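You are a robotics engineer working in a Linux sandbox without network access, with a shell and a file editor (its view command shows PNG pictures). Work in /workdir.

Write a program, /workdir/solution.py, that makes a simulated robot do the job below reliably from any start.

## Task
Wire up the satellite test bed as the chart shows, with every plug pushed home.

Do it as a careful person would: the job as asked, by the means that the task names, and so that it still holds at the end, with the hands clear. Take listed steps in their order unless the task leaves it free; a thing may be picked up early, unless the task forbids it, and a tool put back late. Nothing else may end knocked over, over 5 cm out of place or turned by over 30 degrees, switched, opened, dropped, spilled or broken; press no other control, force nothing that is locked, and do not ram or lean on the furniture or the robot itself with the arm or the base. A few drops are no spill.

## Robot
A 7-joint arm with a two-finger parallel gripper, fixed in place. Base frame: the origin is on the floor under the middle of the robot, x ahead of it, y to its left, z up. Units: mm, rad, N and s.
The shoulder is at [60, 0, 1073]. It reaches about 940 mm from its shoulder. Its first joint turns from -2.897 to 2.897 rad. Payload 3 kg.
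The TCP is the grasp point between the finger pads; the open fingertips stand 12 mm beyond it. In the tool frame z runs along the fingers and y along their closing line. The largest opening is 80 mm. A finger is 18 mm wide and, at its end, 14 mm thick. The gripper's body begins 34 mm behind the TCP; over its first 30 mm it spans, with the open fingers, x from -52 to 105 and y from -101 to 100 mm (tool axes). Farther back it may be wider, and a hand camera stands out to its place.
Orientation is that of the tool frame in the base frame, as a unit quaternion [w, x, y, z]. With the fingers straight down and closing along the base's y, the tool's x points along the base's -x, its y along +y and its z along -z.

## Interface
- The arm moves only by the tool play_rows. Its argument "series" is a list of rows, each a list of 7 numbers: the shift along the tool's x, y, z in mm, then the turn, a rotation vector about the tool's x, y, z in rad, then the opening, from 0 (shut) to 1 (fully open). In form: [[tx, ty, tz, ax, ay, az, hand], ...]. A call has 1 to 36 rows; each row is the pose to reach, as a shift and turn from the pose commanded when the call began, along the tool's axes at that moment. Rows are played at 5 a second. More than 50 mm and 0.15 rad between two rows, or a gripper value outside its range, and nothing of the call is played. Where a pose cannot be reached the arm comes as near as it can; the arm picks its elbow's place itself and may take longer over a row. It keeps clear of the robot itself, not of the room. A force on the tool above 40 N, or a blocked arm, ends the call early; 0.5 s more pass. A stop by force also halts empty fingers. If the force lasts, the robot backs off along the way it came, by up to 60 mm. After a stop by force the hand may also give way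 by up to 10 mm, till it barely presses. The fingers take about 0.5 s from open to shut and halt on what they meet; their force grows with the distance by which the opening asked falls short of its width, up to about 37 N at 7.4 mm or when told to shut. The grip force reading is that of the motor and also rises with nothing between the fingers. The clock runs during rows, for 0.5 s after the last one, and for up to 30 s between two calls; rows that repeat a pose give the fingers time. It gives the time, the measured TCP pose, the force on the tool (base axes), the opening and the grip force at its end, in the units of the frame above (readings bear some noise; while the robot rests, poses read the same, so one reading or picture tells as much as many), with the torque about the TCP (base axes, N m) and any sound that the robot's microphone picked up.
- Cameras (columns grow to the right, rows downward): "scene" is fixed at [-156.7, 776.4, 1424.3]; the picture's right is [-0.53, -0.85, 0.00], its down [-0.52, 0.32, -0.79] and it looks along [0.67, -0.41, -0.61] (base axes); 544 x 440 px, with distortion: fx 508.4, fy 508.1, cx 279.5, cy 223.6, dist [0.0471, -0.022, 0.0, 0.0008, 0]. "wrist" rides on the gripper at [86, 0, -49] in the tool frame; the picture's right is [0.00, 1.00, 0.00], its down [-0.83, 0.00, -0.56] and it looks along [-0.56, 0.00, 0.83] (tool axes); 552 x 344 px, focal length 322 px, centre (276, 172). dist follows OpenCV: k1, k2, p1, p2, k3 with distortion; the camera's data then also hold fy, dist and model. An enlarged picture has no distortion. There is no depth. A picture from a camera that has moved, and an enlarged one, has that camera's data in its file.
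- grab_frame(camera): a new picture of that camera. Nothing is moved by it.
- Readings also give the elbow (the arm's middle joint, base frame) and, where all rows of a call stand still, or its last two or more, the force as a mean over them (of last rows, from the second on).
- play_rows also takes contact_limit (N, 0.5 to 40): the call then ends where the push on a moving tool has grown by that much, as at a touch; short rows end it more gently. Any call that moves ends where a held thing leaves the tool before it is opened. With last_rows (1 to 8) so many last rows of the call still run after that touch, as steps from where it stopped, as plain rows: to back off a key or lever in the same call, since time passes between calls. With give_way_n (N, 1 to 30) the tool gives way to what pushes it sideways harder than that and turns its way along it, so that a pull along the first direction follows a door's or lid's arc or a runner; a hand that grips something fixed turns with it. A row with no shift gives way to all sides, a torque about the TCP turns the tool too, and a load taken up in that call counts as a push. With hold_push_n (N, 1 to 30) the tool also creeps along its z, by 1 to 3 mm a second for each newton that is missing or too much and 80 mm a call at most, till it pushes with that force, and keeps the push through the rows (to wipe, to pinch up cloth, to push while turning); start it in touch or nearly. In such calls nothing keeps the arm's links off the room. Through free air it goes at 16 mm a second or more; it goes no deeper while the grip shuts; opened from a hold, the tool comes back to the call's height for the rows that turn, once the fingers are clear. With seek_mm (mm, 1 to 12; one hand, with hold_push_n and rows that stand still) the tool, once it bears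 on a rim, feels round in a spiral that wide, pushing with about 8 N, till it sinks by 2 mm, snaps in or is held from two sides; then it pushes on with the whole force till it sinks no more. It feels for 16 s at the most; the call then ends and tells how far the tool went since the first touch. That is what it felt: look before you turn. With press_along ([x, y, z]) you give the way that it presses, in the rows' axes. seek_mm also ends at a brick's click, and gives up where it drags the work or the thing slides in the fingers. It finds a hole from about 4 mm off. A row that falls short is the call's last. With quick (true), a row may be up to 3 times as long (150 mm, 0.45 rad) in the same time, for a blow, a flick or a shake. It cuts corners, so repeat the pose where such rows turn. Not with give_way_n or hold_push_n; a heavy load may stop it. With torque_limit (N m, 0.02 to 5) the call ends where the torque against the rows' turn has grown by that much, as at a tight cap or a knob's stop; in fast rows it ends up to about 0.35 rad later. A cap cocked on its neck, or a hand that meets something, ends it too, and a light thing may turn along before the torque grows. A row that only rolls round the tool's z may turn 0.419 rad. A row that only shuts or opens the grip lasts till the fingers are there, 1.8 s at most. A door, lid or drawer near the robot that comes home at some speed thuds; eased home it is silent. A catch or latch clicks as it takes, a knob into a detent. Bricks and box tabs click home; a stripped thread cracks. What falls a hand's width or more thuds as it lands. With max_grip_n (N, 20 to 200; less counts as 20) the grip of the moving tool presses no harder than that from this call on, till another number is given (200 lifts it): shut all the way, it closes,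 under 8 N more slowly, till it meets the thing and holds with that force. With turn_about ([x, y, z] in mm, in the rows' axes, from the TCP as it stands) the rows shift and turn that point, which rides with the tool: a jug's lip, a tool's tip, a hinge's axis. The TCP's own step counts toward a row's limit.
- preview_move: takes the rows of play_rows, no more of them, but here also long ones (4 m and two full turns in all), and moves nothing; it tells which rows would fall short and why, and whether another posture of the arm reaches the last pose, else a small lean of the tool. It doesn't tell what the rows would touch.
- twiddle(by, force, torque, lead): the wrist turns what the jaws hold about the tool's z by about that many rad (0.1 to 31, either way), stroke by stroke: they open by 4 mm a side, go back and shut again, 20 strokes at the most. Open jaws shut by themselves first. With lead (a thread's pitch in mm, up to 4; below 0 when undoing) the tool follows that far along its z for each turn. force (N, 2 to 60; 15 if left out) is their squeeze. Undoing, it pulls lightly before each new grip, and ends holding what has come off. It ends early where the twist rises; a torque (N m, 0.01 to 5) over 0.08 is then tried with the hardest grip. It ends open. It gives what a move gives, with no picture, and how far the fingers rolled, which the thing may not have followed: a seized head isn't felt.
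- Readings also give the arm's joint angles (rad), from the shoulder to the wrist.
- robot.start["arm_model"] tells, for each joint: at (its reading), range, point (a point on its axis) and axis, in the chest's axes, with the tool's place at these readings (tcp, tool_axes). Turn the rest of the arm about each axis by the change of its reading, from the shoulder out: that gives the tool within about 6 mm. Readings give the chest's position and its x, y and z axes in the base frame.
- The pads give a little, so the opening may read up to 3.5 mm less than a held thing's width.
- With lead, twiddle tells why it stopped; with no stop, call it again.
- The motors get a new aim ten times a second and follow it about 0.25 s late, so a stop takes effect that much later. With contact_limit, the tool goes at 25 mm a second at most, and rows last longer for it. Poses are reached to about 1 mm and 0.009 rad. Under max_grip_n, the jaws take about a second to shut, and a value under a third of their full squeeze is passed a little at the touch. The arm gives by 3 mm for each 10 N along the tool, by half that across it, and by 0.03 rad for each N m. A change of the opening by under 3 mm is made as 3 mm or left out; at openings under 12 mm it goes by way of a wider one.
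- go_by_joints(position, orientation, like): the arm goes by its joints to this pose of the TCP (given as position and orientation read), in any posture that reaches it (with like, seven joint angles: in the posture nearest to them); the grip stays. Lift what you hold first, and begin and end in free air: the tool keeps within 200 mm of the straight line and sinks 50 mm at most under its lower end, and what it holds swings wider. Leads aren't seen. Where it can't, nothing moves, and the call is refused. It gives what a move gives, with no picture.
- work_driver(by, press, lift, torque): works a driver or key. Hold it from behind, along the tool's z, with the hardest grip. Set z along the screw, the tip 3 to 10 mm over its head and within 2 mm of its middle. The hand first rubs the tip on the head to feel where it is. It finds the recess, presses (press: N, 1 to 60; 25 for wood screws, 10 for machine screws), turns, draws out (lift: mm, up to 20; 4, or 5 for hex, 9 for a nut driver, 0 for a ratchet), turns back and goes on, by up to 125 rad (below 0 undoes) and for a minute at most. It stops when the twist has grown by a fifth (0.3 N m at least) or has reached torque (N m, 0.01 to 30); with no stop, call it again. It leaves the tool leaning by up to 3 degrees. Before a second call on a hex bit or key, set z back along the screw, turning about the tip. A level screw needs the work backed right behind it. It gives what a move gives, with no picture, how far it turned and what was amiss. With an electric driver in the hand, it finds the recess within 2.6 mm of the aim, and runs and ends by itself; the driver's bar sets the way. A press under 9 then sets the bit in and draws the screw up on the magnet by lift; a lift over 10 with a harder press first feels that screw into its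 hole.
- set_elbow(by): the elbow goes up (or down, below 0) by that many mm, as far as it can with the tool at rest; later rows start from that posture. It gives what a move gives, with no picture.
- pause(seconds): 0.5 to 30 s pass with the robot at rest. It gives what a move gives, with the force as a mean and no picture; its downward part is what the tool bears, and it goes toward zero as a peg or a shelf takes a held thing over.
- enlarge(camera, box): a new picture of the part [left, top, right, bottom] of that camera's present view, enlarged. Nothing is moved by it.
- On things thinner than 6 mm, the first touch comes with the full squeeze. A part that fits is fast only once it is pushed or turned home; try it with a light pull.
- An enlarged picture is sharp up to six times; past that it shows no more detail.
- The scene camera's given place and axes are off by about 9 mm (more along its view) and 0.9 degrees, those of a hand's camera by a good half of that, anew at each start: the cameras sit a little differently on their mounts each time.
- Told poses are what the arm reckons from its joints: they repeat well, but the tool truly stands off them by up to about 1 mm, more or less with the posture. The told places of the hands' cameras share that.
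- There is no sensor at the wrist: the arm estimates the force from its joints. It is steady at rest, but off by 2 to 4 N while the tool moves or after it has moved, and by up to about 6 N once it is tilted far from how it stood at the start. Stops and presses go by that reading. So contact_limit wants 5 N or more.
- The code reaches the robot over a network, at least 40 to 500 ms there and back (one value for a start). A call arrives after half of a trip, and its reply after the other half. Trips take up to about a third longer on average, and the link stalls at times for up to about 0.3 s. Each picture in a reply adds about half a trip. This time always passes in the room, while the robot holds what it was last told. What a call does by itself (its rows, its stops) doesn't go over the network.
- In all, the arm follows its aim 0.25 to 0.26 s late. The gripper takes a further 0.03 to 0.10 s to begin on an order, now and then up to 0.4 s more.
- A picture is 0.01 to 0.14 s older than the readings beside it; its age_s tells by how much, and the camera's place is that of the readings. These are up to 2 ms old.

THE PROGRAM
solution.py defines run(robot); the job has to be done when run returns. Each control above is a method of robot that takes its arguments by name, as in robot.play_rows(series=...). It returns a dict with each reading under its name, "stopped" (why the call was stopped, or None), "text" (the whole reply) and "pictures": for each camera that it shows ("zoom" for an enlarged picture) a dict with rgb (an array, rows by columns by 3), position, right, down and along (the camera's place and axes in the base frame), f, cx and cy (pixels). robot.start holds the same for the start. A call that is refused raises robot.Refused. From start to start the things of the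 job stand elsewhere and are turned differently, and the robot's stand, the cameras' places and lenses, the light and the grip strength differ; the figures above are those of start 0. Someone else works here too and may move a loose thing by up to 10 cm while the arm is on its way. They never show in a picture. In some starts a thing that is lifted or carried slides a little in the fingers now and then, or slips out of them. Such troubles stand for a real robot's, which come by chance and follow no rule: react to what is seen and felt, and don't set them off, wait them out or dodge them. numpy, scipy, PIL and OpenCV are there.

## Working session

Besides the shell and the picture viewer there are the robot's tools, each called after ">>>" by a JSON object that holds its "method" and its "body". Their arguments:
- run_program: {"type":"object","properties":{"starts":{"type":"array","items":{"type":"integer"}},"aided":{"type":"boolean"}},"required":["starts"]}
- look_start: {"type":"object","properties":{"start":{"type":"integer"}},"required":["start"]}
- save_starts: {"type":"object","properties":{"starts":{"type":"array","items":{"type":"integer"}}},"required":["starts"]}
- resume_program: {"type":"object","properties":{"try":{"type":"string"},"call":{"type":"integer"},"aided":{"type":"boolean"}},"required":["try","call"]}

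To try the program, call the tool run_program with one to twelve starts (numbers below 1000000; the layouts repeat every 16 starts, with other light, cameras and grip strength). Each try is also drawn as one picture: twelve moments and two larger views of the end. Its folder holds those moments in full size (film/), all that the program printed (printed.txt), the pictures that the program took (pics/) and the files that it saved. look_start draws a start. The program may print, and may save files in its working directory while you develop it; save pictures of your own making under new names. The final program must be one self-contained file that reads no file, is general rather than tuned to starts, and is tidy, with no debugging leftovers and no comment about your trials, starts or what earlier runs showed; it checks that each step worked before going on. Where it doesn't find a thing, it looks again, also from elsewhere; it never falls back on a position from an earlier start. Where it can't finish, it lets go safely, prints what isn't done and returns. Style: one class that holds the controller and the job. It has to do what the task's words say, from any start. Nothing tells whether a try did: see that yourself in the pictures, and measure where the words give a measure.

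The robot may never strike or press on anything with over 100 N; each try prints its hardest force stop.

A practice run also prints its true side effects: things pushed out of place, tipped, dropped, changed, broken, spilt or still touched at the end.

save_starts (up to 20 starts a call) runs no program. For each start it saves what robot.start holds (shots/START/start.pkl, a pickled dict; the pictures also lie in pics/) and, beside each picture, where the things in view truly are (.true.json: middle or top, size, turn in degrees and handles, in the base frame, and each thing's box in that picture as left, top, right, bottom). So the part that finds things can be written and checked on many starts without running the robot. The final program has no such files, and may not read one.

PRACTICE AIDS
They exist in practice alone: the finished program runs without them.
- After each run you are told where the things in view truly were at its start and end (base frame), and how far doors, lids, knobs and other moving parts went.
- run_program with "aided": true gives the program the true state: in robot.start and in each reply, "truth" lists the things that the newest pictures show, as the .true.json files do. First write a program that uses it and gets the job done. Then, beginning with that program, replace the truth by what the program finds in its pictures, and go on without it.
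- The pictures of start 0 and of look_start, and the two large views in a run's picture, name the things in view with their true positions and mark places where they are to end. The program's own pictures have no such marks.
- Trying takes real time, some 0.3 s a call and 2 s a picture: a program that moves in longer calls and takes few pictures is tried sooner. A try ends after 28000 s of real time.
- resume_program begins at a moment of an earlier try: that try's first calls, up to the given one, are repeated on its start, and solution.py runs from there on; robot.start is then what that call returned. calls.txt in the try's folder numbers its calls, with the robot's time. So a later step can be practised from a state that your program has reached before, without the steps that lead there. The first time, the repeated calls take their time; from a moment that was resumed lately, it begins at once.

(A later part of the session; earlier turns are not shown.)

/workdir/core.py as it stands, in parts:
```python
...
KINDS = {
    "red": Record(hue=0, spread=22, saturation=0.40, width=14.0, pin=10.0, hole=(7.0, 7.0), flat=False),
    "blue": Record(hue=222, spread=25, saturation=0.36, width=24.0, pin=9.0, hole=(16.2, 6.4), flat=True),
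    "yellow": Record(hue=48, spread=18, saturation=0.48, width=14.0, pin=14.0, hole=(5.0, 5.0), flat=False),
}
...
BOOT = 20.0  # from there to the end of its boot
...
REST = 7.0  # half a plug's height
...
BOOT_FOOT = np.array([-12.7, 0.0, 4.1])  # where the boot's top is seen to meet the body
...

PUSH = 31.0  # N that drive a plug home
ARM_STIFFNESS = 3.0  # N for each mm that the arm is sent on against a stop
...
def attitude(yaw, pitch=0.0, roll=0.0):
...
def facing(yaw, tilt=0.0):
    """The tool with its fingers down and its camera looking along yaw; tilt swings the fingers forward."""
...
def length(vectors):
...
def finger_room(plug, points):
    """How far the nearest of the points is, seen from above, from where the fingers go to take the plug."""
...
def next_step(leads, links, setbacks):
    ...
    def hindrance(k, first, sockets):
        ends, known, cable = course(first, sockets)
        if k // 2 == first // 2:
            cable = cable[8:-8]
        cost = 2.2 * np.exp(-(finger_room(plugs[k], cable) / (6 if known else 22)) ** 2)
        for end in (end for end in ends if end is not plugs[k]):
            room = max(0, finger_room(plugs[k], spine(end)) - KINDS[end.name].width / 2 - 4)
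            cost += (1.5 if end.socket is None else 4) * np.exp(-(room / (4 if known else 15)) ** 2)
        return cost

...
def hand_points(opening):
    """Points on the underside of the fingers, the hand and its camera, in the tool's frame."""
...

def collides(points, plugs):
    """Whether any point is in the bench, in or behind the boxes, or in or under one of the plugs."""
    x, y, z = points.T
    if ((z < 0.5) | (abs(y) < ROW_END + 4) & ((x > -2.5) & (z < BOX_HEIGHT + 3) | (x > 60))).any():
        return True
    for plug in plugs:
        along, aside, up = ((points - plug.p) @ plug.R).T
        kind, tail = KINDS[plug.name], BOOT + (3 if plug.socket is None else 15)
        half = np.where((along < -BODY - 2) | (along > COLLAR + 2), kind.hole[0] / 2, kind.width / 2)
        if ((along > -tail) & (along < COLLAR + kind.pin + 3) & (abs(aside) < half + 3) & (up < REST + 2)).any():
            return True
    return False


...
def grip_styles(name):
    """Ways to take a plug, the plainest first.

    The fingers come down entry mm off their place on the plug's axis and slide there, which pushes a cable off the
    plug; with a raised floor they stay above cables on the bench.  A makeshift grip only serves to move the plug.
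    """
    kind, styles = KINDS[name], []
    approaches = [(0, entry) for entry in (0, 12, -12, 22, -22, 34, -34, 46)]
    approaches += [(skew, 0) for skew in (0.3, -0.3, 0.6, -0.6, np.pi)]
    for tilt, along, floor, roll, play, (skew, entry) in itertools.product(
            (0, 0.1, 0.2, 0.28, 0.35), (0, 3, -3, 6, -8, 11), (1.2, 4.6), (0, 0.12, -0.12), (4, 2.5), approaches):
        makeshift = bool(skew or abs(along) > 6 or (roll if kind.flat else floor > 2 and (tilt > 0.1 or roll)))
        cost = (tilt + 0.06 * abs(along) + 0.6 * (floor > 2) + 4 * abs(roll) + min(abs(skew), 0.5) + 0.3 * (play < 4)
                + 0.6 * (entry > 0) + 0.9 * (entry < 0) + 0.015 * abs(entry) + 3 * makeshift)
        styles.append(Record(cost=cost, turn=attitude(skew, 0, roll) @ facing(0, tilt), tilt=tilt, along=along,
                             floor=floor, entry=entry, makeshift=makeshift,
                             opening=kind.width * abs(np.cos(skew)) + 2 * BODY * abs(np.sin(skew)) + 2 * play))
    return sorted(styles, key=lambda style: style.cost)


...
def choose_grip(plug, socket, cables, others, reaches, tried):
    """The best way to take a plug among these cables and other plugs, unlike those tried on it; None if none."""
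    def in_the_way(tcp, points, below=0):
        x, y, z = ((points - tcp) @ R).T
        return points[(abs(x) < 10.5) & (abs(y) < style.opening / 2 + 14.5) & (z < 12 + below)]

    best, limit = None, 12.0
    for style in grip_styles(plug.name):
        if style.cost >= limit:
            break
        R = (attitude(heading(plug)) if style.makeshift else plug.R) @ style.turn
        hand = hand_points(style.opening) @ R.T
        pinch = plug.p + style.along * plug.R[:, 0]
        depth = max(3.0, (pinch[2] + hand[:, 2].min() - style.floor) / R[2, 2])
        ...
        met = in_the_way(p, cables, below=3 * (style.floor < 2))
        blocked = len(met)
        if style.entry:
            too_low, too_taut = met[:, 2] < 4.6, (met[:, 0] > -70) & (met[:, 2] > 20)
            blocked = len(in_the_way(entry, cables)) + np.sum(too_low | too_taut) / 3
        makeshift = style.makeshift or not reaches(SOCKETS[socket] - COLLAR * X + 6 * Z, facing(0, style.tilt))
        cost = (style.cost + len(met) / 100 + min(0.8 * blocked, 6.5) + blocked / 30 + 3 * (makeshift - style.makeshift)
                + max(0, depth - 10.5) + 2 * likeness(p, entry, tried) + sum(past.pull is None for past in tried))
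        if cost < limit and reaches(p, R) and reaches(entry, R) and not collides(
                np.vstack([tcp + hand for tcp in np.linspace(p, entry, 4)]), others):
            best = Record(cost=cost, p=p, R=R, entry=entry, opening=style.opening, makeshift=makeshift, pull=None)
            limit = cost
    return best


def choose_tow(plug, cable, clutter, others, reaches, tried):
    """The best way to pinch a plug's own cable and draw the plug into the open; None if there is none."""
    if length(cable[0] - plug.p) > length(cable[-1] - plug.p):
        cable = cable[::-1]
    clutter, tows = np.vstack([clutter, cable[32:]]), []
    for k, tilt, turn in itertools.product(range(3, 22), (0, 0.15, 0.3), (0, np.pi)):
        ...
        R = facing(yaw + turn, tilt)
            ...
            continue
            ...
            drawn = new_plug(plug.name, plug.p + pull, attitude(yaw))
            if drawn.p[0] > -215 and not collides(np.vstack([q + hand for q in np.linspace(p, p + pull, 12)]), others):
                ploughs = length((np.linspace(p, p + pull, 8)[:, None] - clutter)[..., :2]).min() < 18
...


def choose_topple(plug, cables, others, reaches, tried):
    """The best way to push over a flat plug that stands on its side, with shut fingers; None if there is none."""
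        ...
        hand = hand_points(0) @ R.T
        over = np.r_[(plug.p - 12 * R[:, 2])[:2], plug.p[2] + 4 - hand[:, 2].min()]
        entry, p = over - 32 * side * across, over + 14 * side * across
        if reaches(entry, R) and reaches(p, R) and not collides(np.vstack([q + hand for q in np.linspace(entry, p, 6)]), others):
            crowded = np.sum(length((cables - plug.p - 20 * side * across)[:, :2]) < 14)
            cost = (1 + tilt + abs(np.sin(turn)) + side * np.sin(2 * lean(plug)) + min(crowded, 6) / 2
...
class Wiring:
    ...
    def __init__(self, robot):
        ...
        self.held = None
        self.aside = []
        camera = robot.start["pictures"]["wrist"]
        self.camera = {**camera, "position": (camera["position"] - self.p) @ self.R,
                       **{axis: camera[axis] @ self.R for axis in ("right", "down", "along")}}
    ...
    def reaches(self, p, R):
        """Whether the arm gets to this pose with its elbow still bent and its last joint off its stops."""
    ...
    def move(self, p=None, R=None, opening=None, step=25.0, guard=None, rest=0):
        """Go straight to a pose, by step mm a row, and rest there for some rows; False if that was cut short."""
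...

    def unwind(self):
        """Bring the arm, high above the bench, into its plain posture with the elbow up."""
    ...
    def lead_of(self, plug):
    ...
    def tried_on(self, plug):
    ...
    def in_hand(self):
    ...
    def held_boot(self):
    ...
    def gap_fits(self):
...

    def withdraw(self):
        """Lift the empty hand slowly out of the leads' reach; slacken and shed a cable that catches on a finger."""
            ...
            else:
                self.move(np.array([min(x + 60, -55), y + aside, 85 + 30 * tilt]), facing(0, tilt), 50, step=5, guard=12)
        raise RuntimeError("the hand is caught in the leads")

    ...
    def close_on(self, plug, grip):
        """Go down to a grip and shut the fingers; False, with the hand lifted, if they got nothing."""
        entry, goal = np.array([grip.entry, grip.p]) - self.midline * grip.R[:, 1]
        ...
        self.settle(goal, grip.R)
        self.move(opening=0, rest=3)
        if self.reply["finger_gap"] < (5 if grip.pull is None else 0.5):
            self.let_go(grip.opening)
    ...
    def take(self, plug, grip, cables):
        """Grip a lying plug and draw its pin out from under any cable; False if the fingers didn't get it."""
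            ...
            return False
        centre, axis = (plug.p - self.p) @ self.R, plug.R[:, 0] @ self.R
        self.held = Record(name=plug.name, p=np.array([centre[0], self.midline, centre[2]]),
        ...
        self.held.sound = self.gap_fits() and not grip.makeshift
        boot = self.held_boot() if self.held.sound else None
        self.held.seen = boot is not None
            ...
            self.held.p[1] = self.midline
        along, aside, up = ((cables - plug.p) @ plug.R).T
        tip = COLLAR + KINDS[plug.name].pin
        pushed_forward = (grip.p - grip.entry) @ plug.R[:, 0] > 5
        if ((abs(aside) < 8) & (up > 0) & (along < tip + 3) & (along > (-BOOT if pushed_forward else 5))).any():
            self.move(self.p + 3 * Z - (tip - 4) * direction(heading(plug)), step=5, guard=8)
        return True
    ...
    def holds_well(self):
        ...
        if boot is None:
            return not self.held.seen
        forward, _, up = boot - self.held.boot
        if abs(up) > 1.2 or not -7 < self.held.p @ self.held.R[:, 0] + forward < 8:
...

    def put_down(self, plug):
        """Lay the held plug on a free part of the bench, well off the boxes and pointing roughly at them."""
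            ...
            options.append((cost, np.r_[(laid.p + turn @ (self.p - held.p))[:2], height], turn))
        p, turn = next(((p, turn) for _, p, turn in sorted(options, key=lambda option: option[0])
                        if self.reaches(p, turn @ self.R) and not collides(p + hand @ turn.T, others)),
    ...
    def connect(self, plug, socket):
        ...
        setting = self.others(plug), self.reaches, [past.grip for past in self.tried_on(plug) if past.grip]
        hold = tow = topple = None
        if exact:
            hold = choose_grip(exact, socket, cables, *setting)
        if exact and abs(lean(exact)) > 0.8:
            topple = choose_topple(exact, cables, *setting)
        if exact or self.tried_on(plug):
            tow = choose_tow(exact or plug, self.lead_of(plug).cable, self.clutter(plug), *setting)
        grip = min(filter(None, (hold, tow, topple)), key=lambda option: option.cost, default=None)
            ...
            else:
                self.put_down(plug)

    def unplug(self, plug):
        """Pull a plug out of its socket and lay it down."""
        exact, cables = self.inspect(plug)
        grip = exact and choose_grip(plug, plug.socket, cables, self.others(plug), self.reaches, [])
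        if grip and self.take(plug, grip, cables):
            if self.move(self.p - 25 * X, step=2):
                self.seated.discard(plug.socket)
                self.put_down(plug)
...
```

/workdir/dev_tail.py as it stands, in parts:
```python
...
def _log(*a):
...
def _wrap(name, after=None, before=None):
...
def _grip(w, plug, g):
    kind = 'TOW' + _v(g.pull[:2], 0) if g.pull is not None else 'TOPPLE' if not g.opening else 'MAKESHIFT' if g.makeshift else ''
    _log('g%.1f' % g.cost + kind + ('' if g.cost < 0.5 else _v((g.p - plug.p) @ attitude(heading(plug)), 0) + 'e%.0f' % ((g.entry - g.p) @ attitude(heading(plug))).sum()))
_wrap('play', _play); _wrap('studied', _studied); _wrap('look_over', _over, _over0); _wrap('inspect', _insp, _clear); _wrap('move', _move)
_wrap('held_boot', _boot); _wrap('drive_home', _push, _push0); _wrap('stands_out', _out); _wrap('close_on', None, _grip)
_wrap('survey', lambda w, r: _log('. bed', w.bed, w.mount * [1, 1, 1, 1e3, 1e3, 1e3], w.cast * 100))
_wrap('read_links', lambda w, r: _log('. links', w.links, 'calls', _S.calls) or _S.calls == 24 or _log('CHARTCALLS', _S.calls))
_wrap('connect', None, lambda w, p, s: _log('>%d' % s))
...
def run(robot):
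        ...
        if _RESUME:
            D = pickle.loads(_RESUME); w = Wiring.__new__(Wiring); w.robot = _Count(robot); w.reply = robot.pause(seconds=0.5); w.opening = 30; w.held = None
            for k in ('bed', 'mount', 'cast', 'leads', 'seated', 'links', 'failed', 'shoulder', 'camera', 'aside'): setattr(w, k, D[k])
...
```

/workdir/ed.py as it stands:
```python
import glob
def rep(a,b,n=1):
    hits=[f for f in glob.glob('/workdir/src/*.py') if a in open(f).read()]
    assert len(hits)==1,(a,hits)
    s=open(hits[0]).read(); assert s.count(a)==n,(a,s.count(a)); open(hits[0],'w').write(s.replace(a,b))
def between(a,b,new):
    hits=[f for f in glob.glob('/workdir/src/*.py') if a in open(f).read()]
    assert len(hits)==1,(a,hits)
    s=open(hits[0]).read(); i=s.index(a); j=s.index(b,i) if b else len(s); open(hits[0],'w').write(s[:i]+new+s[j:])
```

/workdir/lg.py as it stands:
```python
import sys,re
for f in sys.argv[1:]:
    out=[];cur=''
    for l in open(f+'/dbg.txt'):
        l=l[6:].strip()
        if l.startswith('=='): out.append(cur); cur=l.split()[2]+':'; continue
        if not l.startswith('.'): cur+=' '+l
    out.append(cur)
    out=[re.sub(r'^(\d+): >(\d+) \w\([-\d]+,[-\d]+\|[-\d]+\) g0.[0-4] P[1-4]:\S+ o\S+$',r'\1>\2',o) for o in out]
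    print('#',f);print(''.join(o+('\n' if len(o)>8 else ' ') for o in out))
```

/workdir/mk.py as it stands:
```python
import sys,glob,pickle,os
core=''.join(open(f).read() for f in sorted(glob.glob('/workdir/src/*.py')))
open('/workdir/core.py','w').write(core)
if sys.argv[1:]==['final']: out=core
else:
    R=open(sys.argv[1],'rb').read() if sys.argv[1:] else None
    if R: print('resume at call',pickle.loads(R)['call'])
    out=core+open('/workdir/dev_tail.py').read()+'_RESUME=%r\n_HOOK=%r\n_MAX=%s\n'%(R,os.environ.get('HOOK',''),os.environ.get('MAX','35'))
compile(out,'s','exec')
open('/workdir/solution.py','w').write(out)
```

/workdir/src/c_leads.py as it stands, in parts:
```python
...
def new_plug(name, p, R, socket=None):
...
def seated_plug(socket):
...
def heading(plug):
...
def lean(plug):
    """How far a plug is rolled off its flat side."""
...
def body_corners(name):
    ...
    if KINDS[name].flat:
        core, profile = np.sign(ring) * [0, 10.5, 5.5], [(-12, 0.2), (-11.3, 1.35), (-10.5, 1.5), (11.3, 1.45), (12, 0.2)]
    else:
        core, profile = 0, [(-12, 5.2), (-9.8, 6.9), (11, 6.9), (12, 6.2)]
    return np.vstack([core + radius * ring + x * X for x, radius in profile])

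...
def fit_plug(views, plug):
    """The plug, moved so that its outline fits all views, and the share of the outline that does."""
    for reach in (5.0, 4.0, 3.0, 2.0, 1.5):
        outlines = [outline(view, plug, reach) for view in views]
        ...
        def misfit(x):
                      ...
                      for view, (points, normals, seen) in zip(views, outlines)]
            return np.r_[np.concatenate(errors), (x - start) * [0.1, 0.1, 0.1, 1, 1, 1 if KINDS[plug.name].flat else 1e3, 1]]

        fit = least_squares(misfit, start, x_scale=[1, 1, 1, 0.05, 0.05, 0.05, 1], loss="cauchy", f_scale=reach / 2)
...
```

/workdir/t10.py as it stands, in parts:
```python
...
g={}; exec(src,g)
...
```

```bash
cd /workdir && python - <<'E'
from ed import *
rep('''    plug; with a raised floor they stay above cables on the bench.  A makeshift grip only serves to move the plug.
''','''    plug; with a raised floor they stay above cables on the bench.  A makeshift grip only serves to move the plug.
''')
rep('''    """The best way to take a plug among these cables and other plugs, unlike those tried on it; None if none."""
''','''    """The best way to take a plug among these cables and other plugs, unlike those tried on it; None if none.

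    A fouled grip gets a cable between the fingers along with the plug.
    """
''')
rep('''            best = Record(cost=cost, p=p, R=R, entry=entry, opening=style.opening, makeshift=makeshift, pull=None)
''','''            best = Record(cost=cost, p=p, R=R, entry=entry, opening=style.opening, pull=None,
                          makeshift=makeshift, fouled=blocked > 3)
''')
rep('''        over = np.r_[(plug.p - 12 * R[:, 2])[:2], plug.p[2] + 4 - hand[:, 2].min()]
        entry, p = over - 32 * side * across, over + 14 * side * across
        if reaches(entry, R) and reaches(p, R) and not collides(np.vstack([q + hand for q in np.linspace(entry, p, 6)]), others):
''','''        over = np.r_[(plug.p - 12 * R[:, 2])[:2], plug.p[2] + 4 - hand[:, 2].min()]
        entry, p = over - 32 * side * across, over + 14 * side * across
        if reaches(entry, R) and reaches(p, R) and not collides(swept(hand, entry, p), others):
''')
rep('''        if cost < limit and reaches(p, R) and reaches(entry, R) and not collides(
                np.vstack([tcp + hand for tcp in np.linspace(p, entry, 4)]), others):
''','''        if cost < limit and reaches(p, R) and reaches(entry, R) and not collides(swept(hand, entry, p), others):
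''')
rep('''not collides(np.vstack([q + hand for q in np.linspace(p, p + pull, 12)]), others):''','''not collides(swept(hand, p, p + pull), others):''')
rep('''def collides(points, plugs):''','''def swept(points, start, end):
    return np.vstack([place + points for place in np.linspace(start, end, 2 + int(length(end - start) / 10))])


def collides(points, plugs):''')
rep('''    def unwind(self):''','''    def shut(self, squeeze):
        self.opening = 0
        self.reply = self.robot.play_rows(series=[[0.0] * 7] * 4, max_grip_n=squeeze)

    def unwind(self):''')
rep('''PUSH = 31.0''','''SOFT_GRIP, FULL_GRIP = 20, 200  # limits on the fingers' squeeze
PUSH = 31.0''')
rep('''        """Go down to a grip and shut the fingers; False''','''        """Go down to a grip and shut the fingers softly; False''')
rep('''        self.move(opening=0, rest=3)
''','''        self.shut(SOFT_GRIP)
''')
between('''        centre, axis = (plug.p - self.p) @ self.R''','''        boot = self.held_boot() if self.held.sound''','''        alone = not grip.fouled and self.reply["finger_gap"] < KINDS[plug.name].width + 1
        if alone and not grip.makeshift:
            self.shut(FULL_GRIP)
        centre, axis = (plug.p - self.p) @ self.R, plug.R[:, 0] @ self.R
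        self.held = Record(name=plug.name, p=np.array([centre[0], self.midline, centre[2]]),
                           R=facing(0, np.arctan2(axis[2], -axis[0])).T, height=self.p[2] - max(0, plug.p[2] - REST))
        self.held.sound = alone and not grip.makeshift and self.gap_fits()
''')
rep('''        if ((abs(aside) < 8) & (up > 0) & (along < tip + 3) & (along > (-BOOT if pushed_forward else 5))).any():
''','''        across_pin = (abs(aside) < 8) & (up > 0) & (along < tip + 3) & (along > (-BOOT if pushed_forward else 5))
        if alone and across_pin.any():
''')
between('''    def put_down(self, plug):''','''        p, turn = next(((p, turn)''','''    def put_down(self, plug, wish=None):
        """Lay the held plug on a free part of the bench, well off the boxes, about as it is held or as wished."""
        held, others, clutter = self.in_hand(), self.others(plug), self.clutter(plug)
        mate = next(end for end in self.lead_of(plug).plugs if end is not plug)
        opening = KINDS[plug.name].width + 20
        hand = hand_points(opening) @ self.R.T
        height = max(self.held.height + 0.5, 1.5 - hand[:, 2].min())
        wish, options = wish or held, []
        for x, aside, swing in itertools.product(range(-190, -70, 12), range(-144, 145, 12),
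                                                 (0, 0.4, -0.4, 1.2, -1.2, 2, -2)):
            yaw = np.clip(heading(wish), -0.7, 0.7) + swing
            laid = new_plug(plug.name, np.array([x, wish.p[1] + aside, REST]), attitude(yaw))
            cost = (max(0, 20 - finger_room(laid, clutter)) / 4 + length(laid.p - wish.p) / 100 + 2 * abs(swing)
                    + abs(yaw) * max(0, x + 130) / 20 + max(0, length(laid.p - mate.p) - 280) / 10
                    + max(0, abs(laid.p[1]) - 400) / 10)
            turn = attitude(yaw - heading(held))
            options.append((cost, np.r_[(laid.p + turn @ (self.p - held.p))[:2], height], turn))
''')
between('''        hold = tow = topple = None''','''        if exact or self.tried_on(plug):''','''        hold = tow = topple = None
        on_its_side = exact and abs(lean(exact)) > 0.8
        if exact:
            hold = choose_grip(exact, socket, cables, *setting)
        if on_its_side and all(past.grip.opening for past in self.failed[-2:] if past.grip):
            topple = choose_topple(exact, cables, *setting)
''')
rep('''            else:
                self.put_down(plug)

    def unplug''','''            else:
                self.put_down(plug, seated_plug(socket) if on_its_side and not grip.fouled else None)

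    def unplug''')
rep('''        if grip and self.take(plug, grip, cables):
''','''        if grip and self.take(plug, grip, cables):
            self.shut(FULL_GRIP)
''')
rep('''                self.move(np.array([min(x + 60, -55), y + aside, 85 + 30 * tilt]), facing(0, tilt), 50, step=5, guard=12)
''','''                slack = np.array([min(x + 60, -55), y + aside, 85 + 30 * tilt])
                self.move(slack, facing(0, tilt), opening=50, step=5, guard=12)
''')
rep('''        core, profile = np.sign(ring) * [0, 10.5, 5.5], [(-12, 0.2), (-11.3, 1.35), (-10.5, 1.5), (11.3, 1.45), (12, 0.2)]
    else:
        core, profile = 0, [(-12, 5.2), (-9.8, 6.9), (11, 6.9), (12, 6.2)]
''','''        core = np.sign(ring) * [0, 10.5, 5.5]
        profile = [(-12, 0.2), (-11.3, 1.35), (-10.5, 1.5), (11.3, 1.45), (12, 0.2)]
    else:
        core = 0
        profile = [(-12, 5.2), (-9.8, 6.9), (11, 6.9), (12, 6.2)]
''')
rep('''            return np.r_[np.concatenate(errors), (x - start) * [0.1, 0.1, 0.1, 1, 1, 1 if KINDS[plug.name].flat else 1e3, 1]]
''','''            return np.r_[np.concatenate(errors), (x - start) * inertia]
''')
rep('''    for reach in (5.0, 4.0, 3.0, 2.0, 1.5):''','''    inertia = [0.1, 0.1, 0.1, 1, 1, 1 if KINDS[plug.name].flat else 1e3, 1]
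    for reach in (5.0, 4.0, 3.0, 2.0, 1.5):''')
s=open('dev_tail.py').read()
s=s.replace("'MAKESHIFT' if g.makeshift else ''","'FOULED' if g.fouled else 'MAKESHIFT' if g.makeshift else ''")
s=s.replace("_wrap('held_boot', _boot);","_wrap('shut', lambda w, r, q: _log('!' if w.reply['stopped'] else '.', 'shut', q, w.reply['finger_gap'], w.reply['gripper_force'], w.reply['ft_force'], str(w.reply['stopped'])[:80])); _wrap('held_boot', _boot);")
s=s.replace("_S.calls == 24 or","_S.calls in (24, 28) or")
open('dev_tail.py','w').write(s)
E
awk 'length>120' src/*.py; cat t10.py; MAX=24 python mk.py runs/018_start36/15_state.pkl
```

```text
from ld import *
import glob,time,core,re
src=open('core.py').read().replace('k, socket = min(beam.values())[1][0]\n    return plugs[k], socket','return min(beam.values())[0],[(plugs[k],s) for k,s in min(beam.values())[1]]')
g={}; exec(src,g)
for f in sys.argv[1:]:
    D=pickle.load(open(f,'rb')); L=D['links']; t=time.time()
    if isinstance(L,list): L=dict(L+[l[::-1] for l in L])
    c,plan=g['next_step'](D['leads'],L,lambda p:0)
    print(f[9:16],'%.1f'%c,*['%s%.0f>%d'%(p.name[0],p.p[1],s) for p,s in plan],'%.1fs'%(time.time()-t))
resume at call 508
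```

>>> {"method": "resume_program", "body": {"try": "018_start36", "call": 508}}

```text
start 36: the program ran to its end; ended at 1626 s after 320 calls; force stops 0; side effects: none; picture: runs/020_start36/film.png
truly, at the start (base frame, mm): yellow coax lead middle [519.0, 113.0, 744.0]; yellow coax plug middle [650.0, 142.0, 747.0], turned -87.0 degrees; yellow coax plug middle [628.0, 78.0, 747.0], turned -92.0 degrees; red power lead middle [615.0, 157.0, 743.0]; red power plug middle [734.0, 132.0, 747.0], turned -115.0 degrees; red power plug middle [707.0, 78.0, 747.0], turned -113.0 degrees; red power lead middle [609.0, -104.0, 745.0]; red power plug middle [728.0, -163.0, 747.0], turned -120.0 degrees; red power plug middle [675.0, -185.0, 747.0], turned -124.0 degrees; red power lead middle [613.0, -284.0, 743.0]; red power plug middle [734.0, -276.0, 747.0], turned -100.0 degrees; red power plug middle [723.0, -335.0, 747.0], turned -100.0 degrees; blue data lead middle [607.0, -60.0, 743.0]; blue data plug middle [698.0, 19.0, 747.0], turned -65.0 degrees; blue data plug middle [724.0, -35.0, 747.0], turned -65.0 degrees; blue data lead middle [588.0, -464.0, 743.0]
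truly, at the end (base frame, mm): yellow coax lead middle [637.0, 184.0, 753.0]; yellow coax plug middle [753.0, 240.0, 770.0], turned -90.0 degrees; yellow coax plug middle [753.0, 165.0, 770.0], turned -90.0 degrees; red power lead middle [650.0, 59.0, 751.0]; red power plug middle [750.0, 65.0, 770.0], turned -89.0 degrees; red power plug middle [751.0, -20.0, 770.0], turned -91.0 degrees; red power lead middle [653.0, -262.0, 757.0]; red power plug middle [751.0, -120.0, 770.0], turned -89.0 degrees; red power plug middle [751.0, -385.0, 770.0], turned -90.0 degrees; red power lead middle [639.0, -166.0, 753.0]; red power plug middle [751.0, -70.0, 770.0], turned -90.0 degrees; red power plug middle [751.0, -255.0, 770.0], turned -90.0 degrees; blue data lead middle [715.0, -22.0, 772.0]; blue data plug middle [750.0, 115.0, 770.0], turned -90.0 degrees; blue data plug middle [750.0, -205.0, 769.0], turned -90.0 degrees; blue data lead middle [635.0, -367.0, 753.0]
The test bed is wired as the chart shows, with every plug home.
```

```bash
cd /workdir && python lg.py runs/020_* | cut -c1-300; grep shut runs/020_*/dbg.txt
```

```text
# runs/020_start36
 1: >2 b(-155,-256,12.6|-101,1,88) g0.9TOPPLE[0 -14 16]e46 FAILED close_on (8.0)
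2: >2 b(-183,-251,12.3|-114,-0,88) g4.9MAKESHIFT[-1 1 5]e37 PUT_DOWN
3: >2 b(-175,6|-53) g0.5 ! in carry to [-70 213 70] at [-85 174 68] guard FAILED carry (23.2) ! in put_down to [-151 78 14] at [-150 79 15] guard PUT_DOWN
4: >2 b(-138,61|40) g3.8[3 -0 8]e25 ! in <genexpr> to [-136 63 16] at [-136 63 18] guard FAILED close_on (32.3)
5: >2 b(-144,51|60) g3.0[-3 -0 7]e37 ! in <genexpr> to [-146 49 14] at [-146 49 16] guard FAILED close_on (32.3)
6: >2 b(-148,32|90) g1.8[-2 -0 8]e37 B None B None NOSNAP[-5.4 0.5 0.4]:8.7 B None onan PRESS_HOME -17.0 FAILED secure (19.4)
7: >2 b(-69,186,16.0|31,26,-9) g8.0TOW[-27 107][4 13 -3]e0 ! in <genexpr> to [-73 199 14] at [-71 200 27] guard FAILED close_on (19.4)
8: >2 b(-69,185,13.9|33,18,-8) g10.8FOULED[0 0 3]e0 FAILED close_on (38.0)
9: >2 b(-103,159,13.4|53,17,-10) g0.0 B [-13.4 0.4 5.0] P3:0.3 o-0.2
10: o0.1 o-0.1 o-0.1 o0.6 o0.1 o-0.8 o0.2 o1.3 PRESS_HOME -0.3 o0.1 o-0.1 o0.2 o0.1 END real 1606 3-4 5-8 6-10 2-7 9-11 0-1 j [-0.7 0.9 -0.5 0.2 -1.7] [0.6 2.5 0.9 2.0 1.2]

 1016 . shut 20 0.0 29.4 [-0.8, -2.3, -0.8] None
 1062 . shut 20 14.1 19.7 [0.7, -2.4, -0.1] None
 1128 . shut 20 23.6 17.6 [-6.1, 0.1, 17.1] None
 1130 . shut 200 23.2 36.8 [-3.6, -1.5, 16.6] None
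 1287 . shut 20 24.3 18.8 [-9.3, 2.6, 25.0] None
 1288 . shut 200 23.9 36.7 [-9.7, 2.7, 25.1] None
 1440 . shut 20 0.0 2.2 [3.2, -4.2, 5.7] None
 1484 . shut 20 23.6 18.2 [0.0, -0.9, -0.7] None
 1486 . shut 200 23.2 37.2 [0.0, -0.9, -0.7] None
```

```bash
cd /workdir && d=runs/020_start36; python mont.py v/a.png 2 0.85 $d/03_over.png $d/04_over.png $d/06_over.png $d/07_over.png $d/09_over.png $d/10_over.png; python mont.py v/b.png 1 0.8 $d/03_insp.png $d/04_insp.png $d/06_insp.png $d/06_hand*.png
```

```text
(no output)
```

View /workdir/v/a.png

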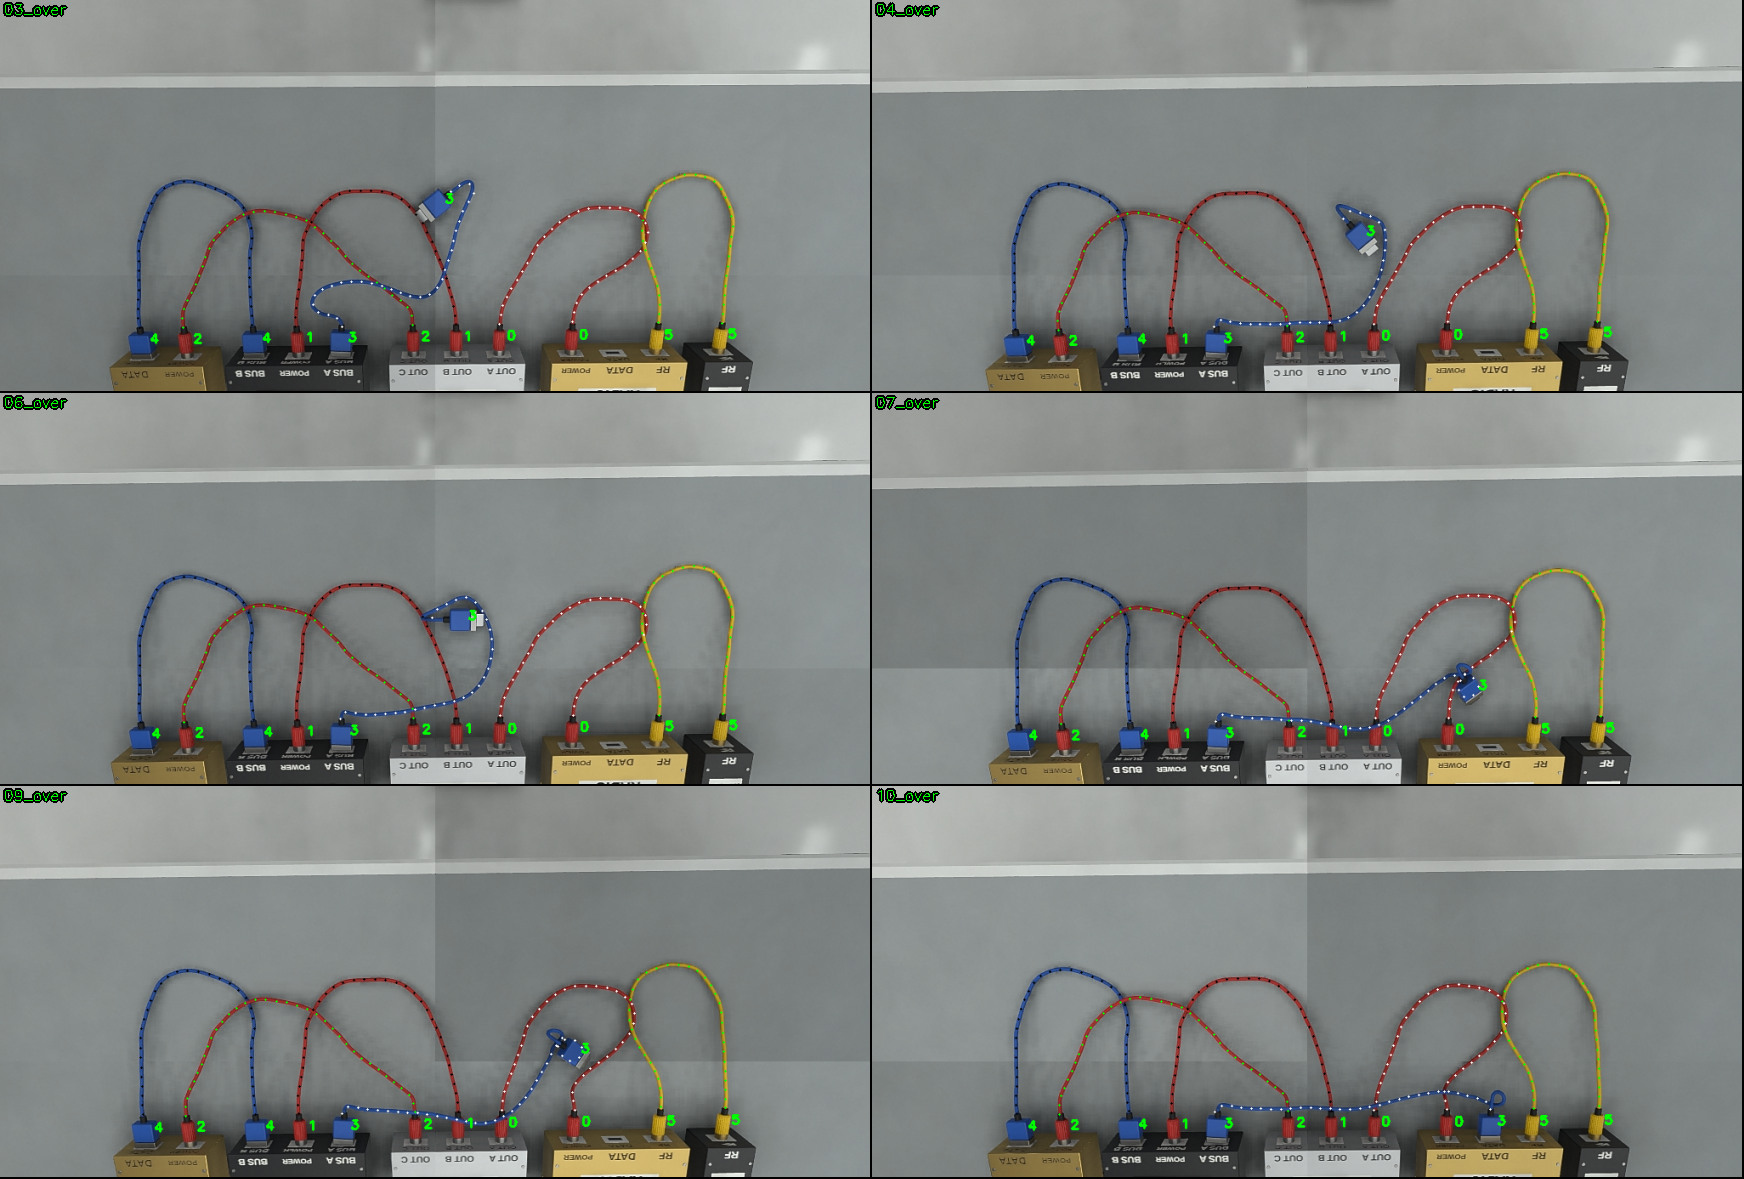

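View /workdir/v/b.png

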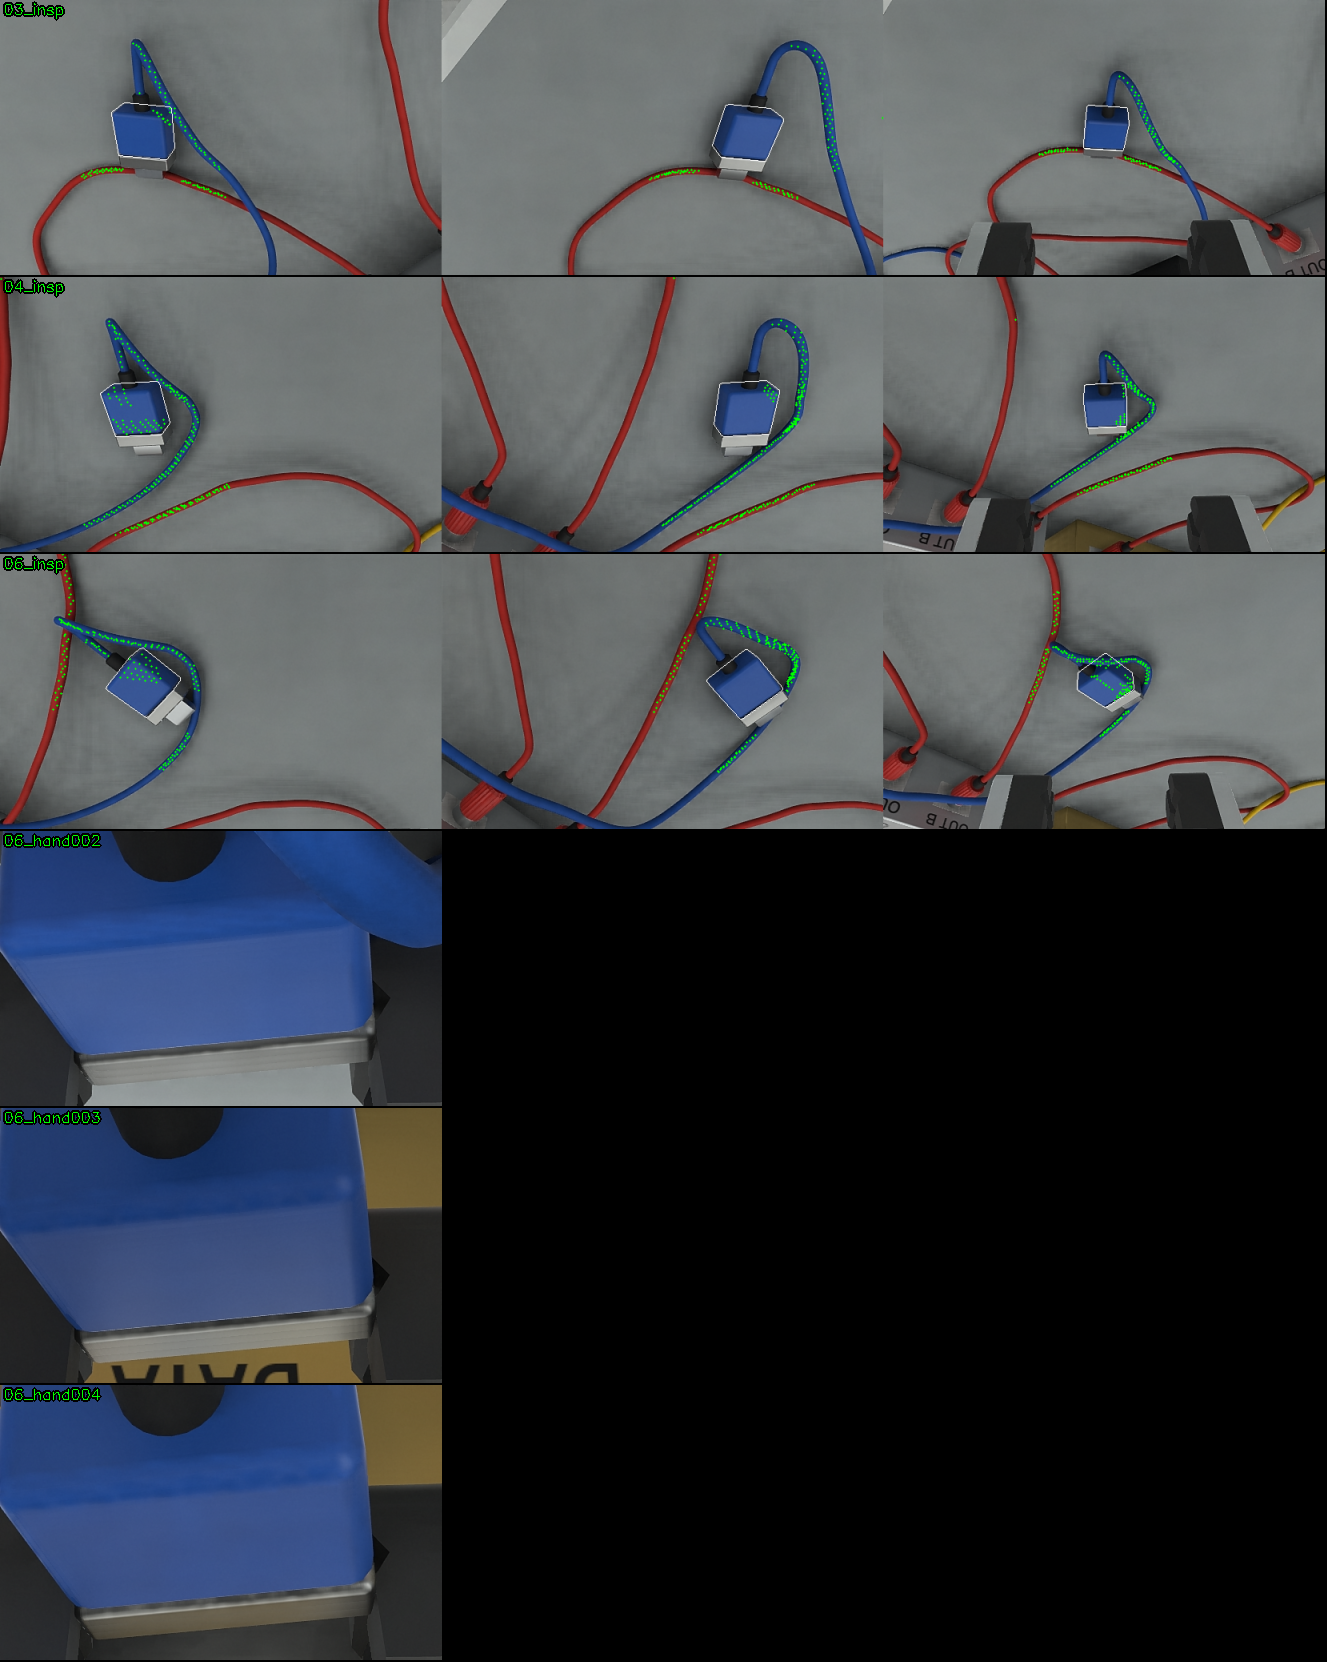

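```bash
cd /workdir && F=$(ls runs/014_*/01_over.pkl runs/016_*/01_over.pkl runs/018_*/01_over.pkl); python mk.py; python t10.py $F > /tmp/p0.txt; python - <<'E'
from ed import *
rep('''        cost = 2.2 * np.exp(-(finger_room(plugs[k], cable) / (6 if known else 22)) ** 2)
''','''        tail = plugs[k].p - np.outer([40, 70, 100], plugs[k].R[:, 0])
        lengthwise = np.exp(-(length((tail[:, None] - cable)[..., :2]).min(1) / 20) ** 2).mean()
        cost = (2 + 3 * lengthwise) * np.exp(-(finger_room(plugs[k], cable) / (6 if known else 22)) ** 2)
''')
between('''        self.held.sound = alone and''','''        along, aside, up = ((cables - plug.p)''','''        self.held.sound = alone and not grip.makeshift and self.gap_fits() and self.note_boot()
''')
rep('''    def withdraw(self):''','''    def note_boot(self):
        """Note how the boot of a plug just taken looks; False if it is hidden, unless that keeps happening."""
        held, boot = self.held, self.held_boot()
        self.hidden[held.name] = self.hidden[held.name] + 1 if boot is None else 0
        if boot is None:
            held.boot = BOOT_FOOT
            return self.hidden[held.name] > 2
        held.boot = np.clip(boot, BOOT_FOOT - 0.8, BOOT_FOOT + 0.8)
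        self.aside.append(held.p[1] + boot[1])
        held.p[1] = self.midline
        return True

    def withdraw(self):''')
rep('''            return not self.held.seen
''','''            return self.hidden[self.held.name] > 0
''')
rep('''        self.aside = []
''','''        self.aside = []
        self.hidden = dict.fromkeys(KINDS, 0)
''')
s=open('dev_tail.py').read()
s=s.replace("w.opening = 30; w.held = None","w.opening = 30; w.held = None; w.hidden = dict.fromkeys(KINDS, 0)")
open('dev_tail.py','w').write(s)
E
python mk.py; python t10.py $F > /tmp/p1.txt; paste -d'\n' /tmp/p0.txt /tmp/p1.txt
```

```text
start17 22.1 r-66>6 r-124>10 b18>7 r292>4 y242>0 y184>1 b76>2 r350>3 r-174>5 r-230>8 b-328>9 b-386>11 1.2s
start17 22.0 r292>4 y242>0 y184>1 b76>2 r-124>8 r-66>5 r-230>10 b18>7 r350>3 r-174>6 b-328>9 b-386>11 1.0s
start18 22.2 r-82>6 b-298>9 b-346>11 r-142>10 y222>0 r-92>8 y164>1 b52>7 r-22>5 b110>2 r280>4 r336>3 1.2s
start18 22.9 r-82>6 b-298>9 b-346>11 r-142>10 r-92>8 y222>0 y164>1 b52>7 r-22>5 b110>2 r280>4 r336>3 1.0s
start20 21.9 r-64>6 b60>7 r176>4 r-176>5 r230>3 y240>0 y176>1 b116>2 r-236>8 b-288>9 b-340>11 r-86>10 1.2s
start20 23.3 r-64>6 b60>7 r176>4 r-176>5 r-236>8 r230>3 b-288>9 b-340>11 y240>0 r-86>10 y176>1 b116>2 1.1s
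start22 13.4 y200>0 y152>1 b2>7 b54>2 r-60>5 r202>4 r-190>6 r262>3 r-108>8 r-246>10 b-296>9 b-356>11 1.2s
start22 14.9 y200>0 y152>1 b2>7 b54>2 r-60>5 r-190>6 r-108>8 r-246>10 b-296>9 r202>4 r262>3 b-356>11 1.0s
start37 30.7 y196>0 y144>1 b68>2 r-52>5 r-210>10 r-150>6 r-110>8 b-324>9 b-384>11 b10>7 r324>4 r380>3 1.2s
start37 33.6 y196>0 y144>1 b68>2 r-52>5 r-210>10 r-150>6 r-110>8 b-324>9 b-384>11 b10>7 r324>4 r380>3 1.0s
start47 13.9 b164>2 r-52>5 r-196>6 r-112>8 r-252>10 b108>7 r302>4 r360>3 b-320>9 b-378>11 y222>0 y166>1 1.1s
start47 16.4 b164>2 r-52>5 r-196>6 r-112>8 r-252>10 b108>7 r302>4 r360>3 b-320>9 b-378>11 y222>0 y166>1 0.9s
start19 19.7 y198>0 y144>1 b94>2 r-66>5 r-168>6 r-126>8 r-214>10 b38>7 r290>4 r348>3 b-278>9 b-338>11 1.2s
start19 19.8 r290>4 y198>0 y144>1 r-214>10 b94>2 r-66>5 r-168>6 r-126>8 b38>7 r348>3 b-278>9 b-338>11 1.0s
start24 20.3 r-72>6 r-130>10 b24>7 r298>4 y222>0 y164>1 b82>2 r-172>5 r-230>8 r354>3 b-276>9 b-336>11 1.3s
start24 22.8 r-72>6 r-130>10 b24>7 r298>4 y222>0 y164>1 b82>2 r-172>5 r354>3 r-230>8 b-276>9 b-336>11 0.9s
start25 17.6 r-224>10 y238>0 y182>1 b128>2 r-66>5 r-174>6 r-126>8 b-294>9 b-354>11 b72>7 r296>4 r356>3 1.2s
start25 20.8 r-224>10 y238>0 y182>1 b128>2 r-66>5 r-174>6 r-126>8 b-294>9 b72>7 r296>4 r356>3 b-354>11 0.9s
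start27 22.1 r-210>10 r-72>8 b32>7 r-18>5 r266>4 r324>3 y200>0 y138>1 b92>2 r-168>6 b-348>9 b-406>11 1.3s
start27 23.3 r-210>10 r-72>8 b32>7 r-18>5 b92>2 r-168>6 r266>4 r324>3 b-348>9 b-406>11 y200>0 y138>1 1.0s
start29 18.3 b-70>7 r276>4 y148>1 r338>3 y208>0 b-14>2 r-138>8 r-26>6 b-306>9 b-362>11 r-86>10 r-80>5 1.1s
start29 18.3 b-70>7 r276>4 y148>1 r338>3 y208>0 b-14>2 r-138>8 b-306>9 b-362>11 r-86>10 r-26>6 r-80>5 1.0s
start30 19.4 y150>1 r-34>6 b74>2 r-186>5 r-244>8 b-324>9 b-382>11 r-92>10 b26>7 r318>4 r378>3 y212>0 1.1s
start30 20.1 y150>1 r-34>6 b74>2 r-186>5 r-244>8 b-324>9 b-382>11 r-92>10 b26>7 r318>4 r378>3 y212>0 1.0s
start26 17.3 r-24>6 r-206>8 b-308>9 b-368>11 r-78>10 b24>7 b78>2 r306>4 r362>3 y244>0 y184>1 r-148>5 1.4s
start26 17.5 r-24>6 b78>2 r-148>5 r-206>8 b-308>9 b-368>11 r-78>10 b24>7 r306>4 r362>3 y244>0 y184>1 1.0s
start28 18.9 r332>4 r-258>10 y242>0 y186>1 b86>2 r-52>5 r-198>6 r-112>8 b30>7 r382>3 b-290>9 b-348>11 1.1s
start28 20.1 r332>4 r-258>10 y242>0 y186>1 b86>2 r-52>5 r-198>6 r-112>8 b30>7 r382>3 b-290>9 b-348>11 1.1s
start32 23.2 r-70>6 r-122>10 y148>1 b32>7 b88>2 r314>4 r364>3 r-154>5 r-208>8 b-344>9 b-404>11 y206>0 1.1s
start32 23.9 r-70>6 r-122>10 y148>1 b32>7 b88>2 r314>4 r364>3 y206>0 r-154>5 r-208>8 b-344>9 b-404>11 1.1s
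start33 21.3 r-66>6 r-122>10 b18>7 r296>4 y244>0 y186>1 b78>2 r354>3 r-172>5 r-228>8 b-326>9 b-384>11 1.0s
start33 21.3 r-66>6 r-122>10 b18>7 r296>4 y244>0 y186>1 b78>2 r354>3 r-172>5 r-228>8 b-326>9 b-384>11 1.0s
start36 22.2 r-64>6 b62>7 r176>4 r232>3 r-176>5 y240>0 y176>1 b114>2 r-236>8 b-288>9 b-340>11 r-86>10 1.2s
start36 23.9 r-64>6 b62>7 r176>4 r-176>5 r-236>8 b-288>9 r232>3 b-340>11 y240>0 y176>1 r-86>10 b114>2 1.0s
start39 15.8 r-118>8 b188>2 r-66>5 r-178>6 b-234>9 b-294>11 r-232>10 b130>7 y140>1 r324>4 r372>3 y202>0 1.0s
start39 17.2 r-118>8 b188>2 r-66>5 r-178>6 b-234>9 b-294>11 r-232>10 b130>7 y140>1 r324>4 r372>3 y202>0 0.9s
start45 18.4 b-74>7 r274>4 y148>1 r332>3 y206>0 b-16>2 r-140>8 r-28>6 b-306>9 b-364>11 r-88>10 r-80>5 1.0s
start45 18.4 b-74>7 r274>4 y148>1 r332>3 y206>0 b-16>2 r-140>8 b-306>9 b-364>11 r-88>10 r-28>6 r-80>5 1.0s
start53 29.8 y196>0 y144>1 b70>2 r-52>5 r-208>10 r-150>6 r-110>8 b-324>9 b-384>11 b12>7 r324>4 r382>3 1.1s
start53 31.6 y196>0 r-52>6 y144>1 r-110>10 r-150>8 b70>2 b12>7 r-208>5 b-324>9 r324>4 r382>3 b-384>11 1.0s
```

```bash
cd /workdir && python mk.py
```

```text
(no output)
```

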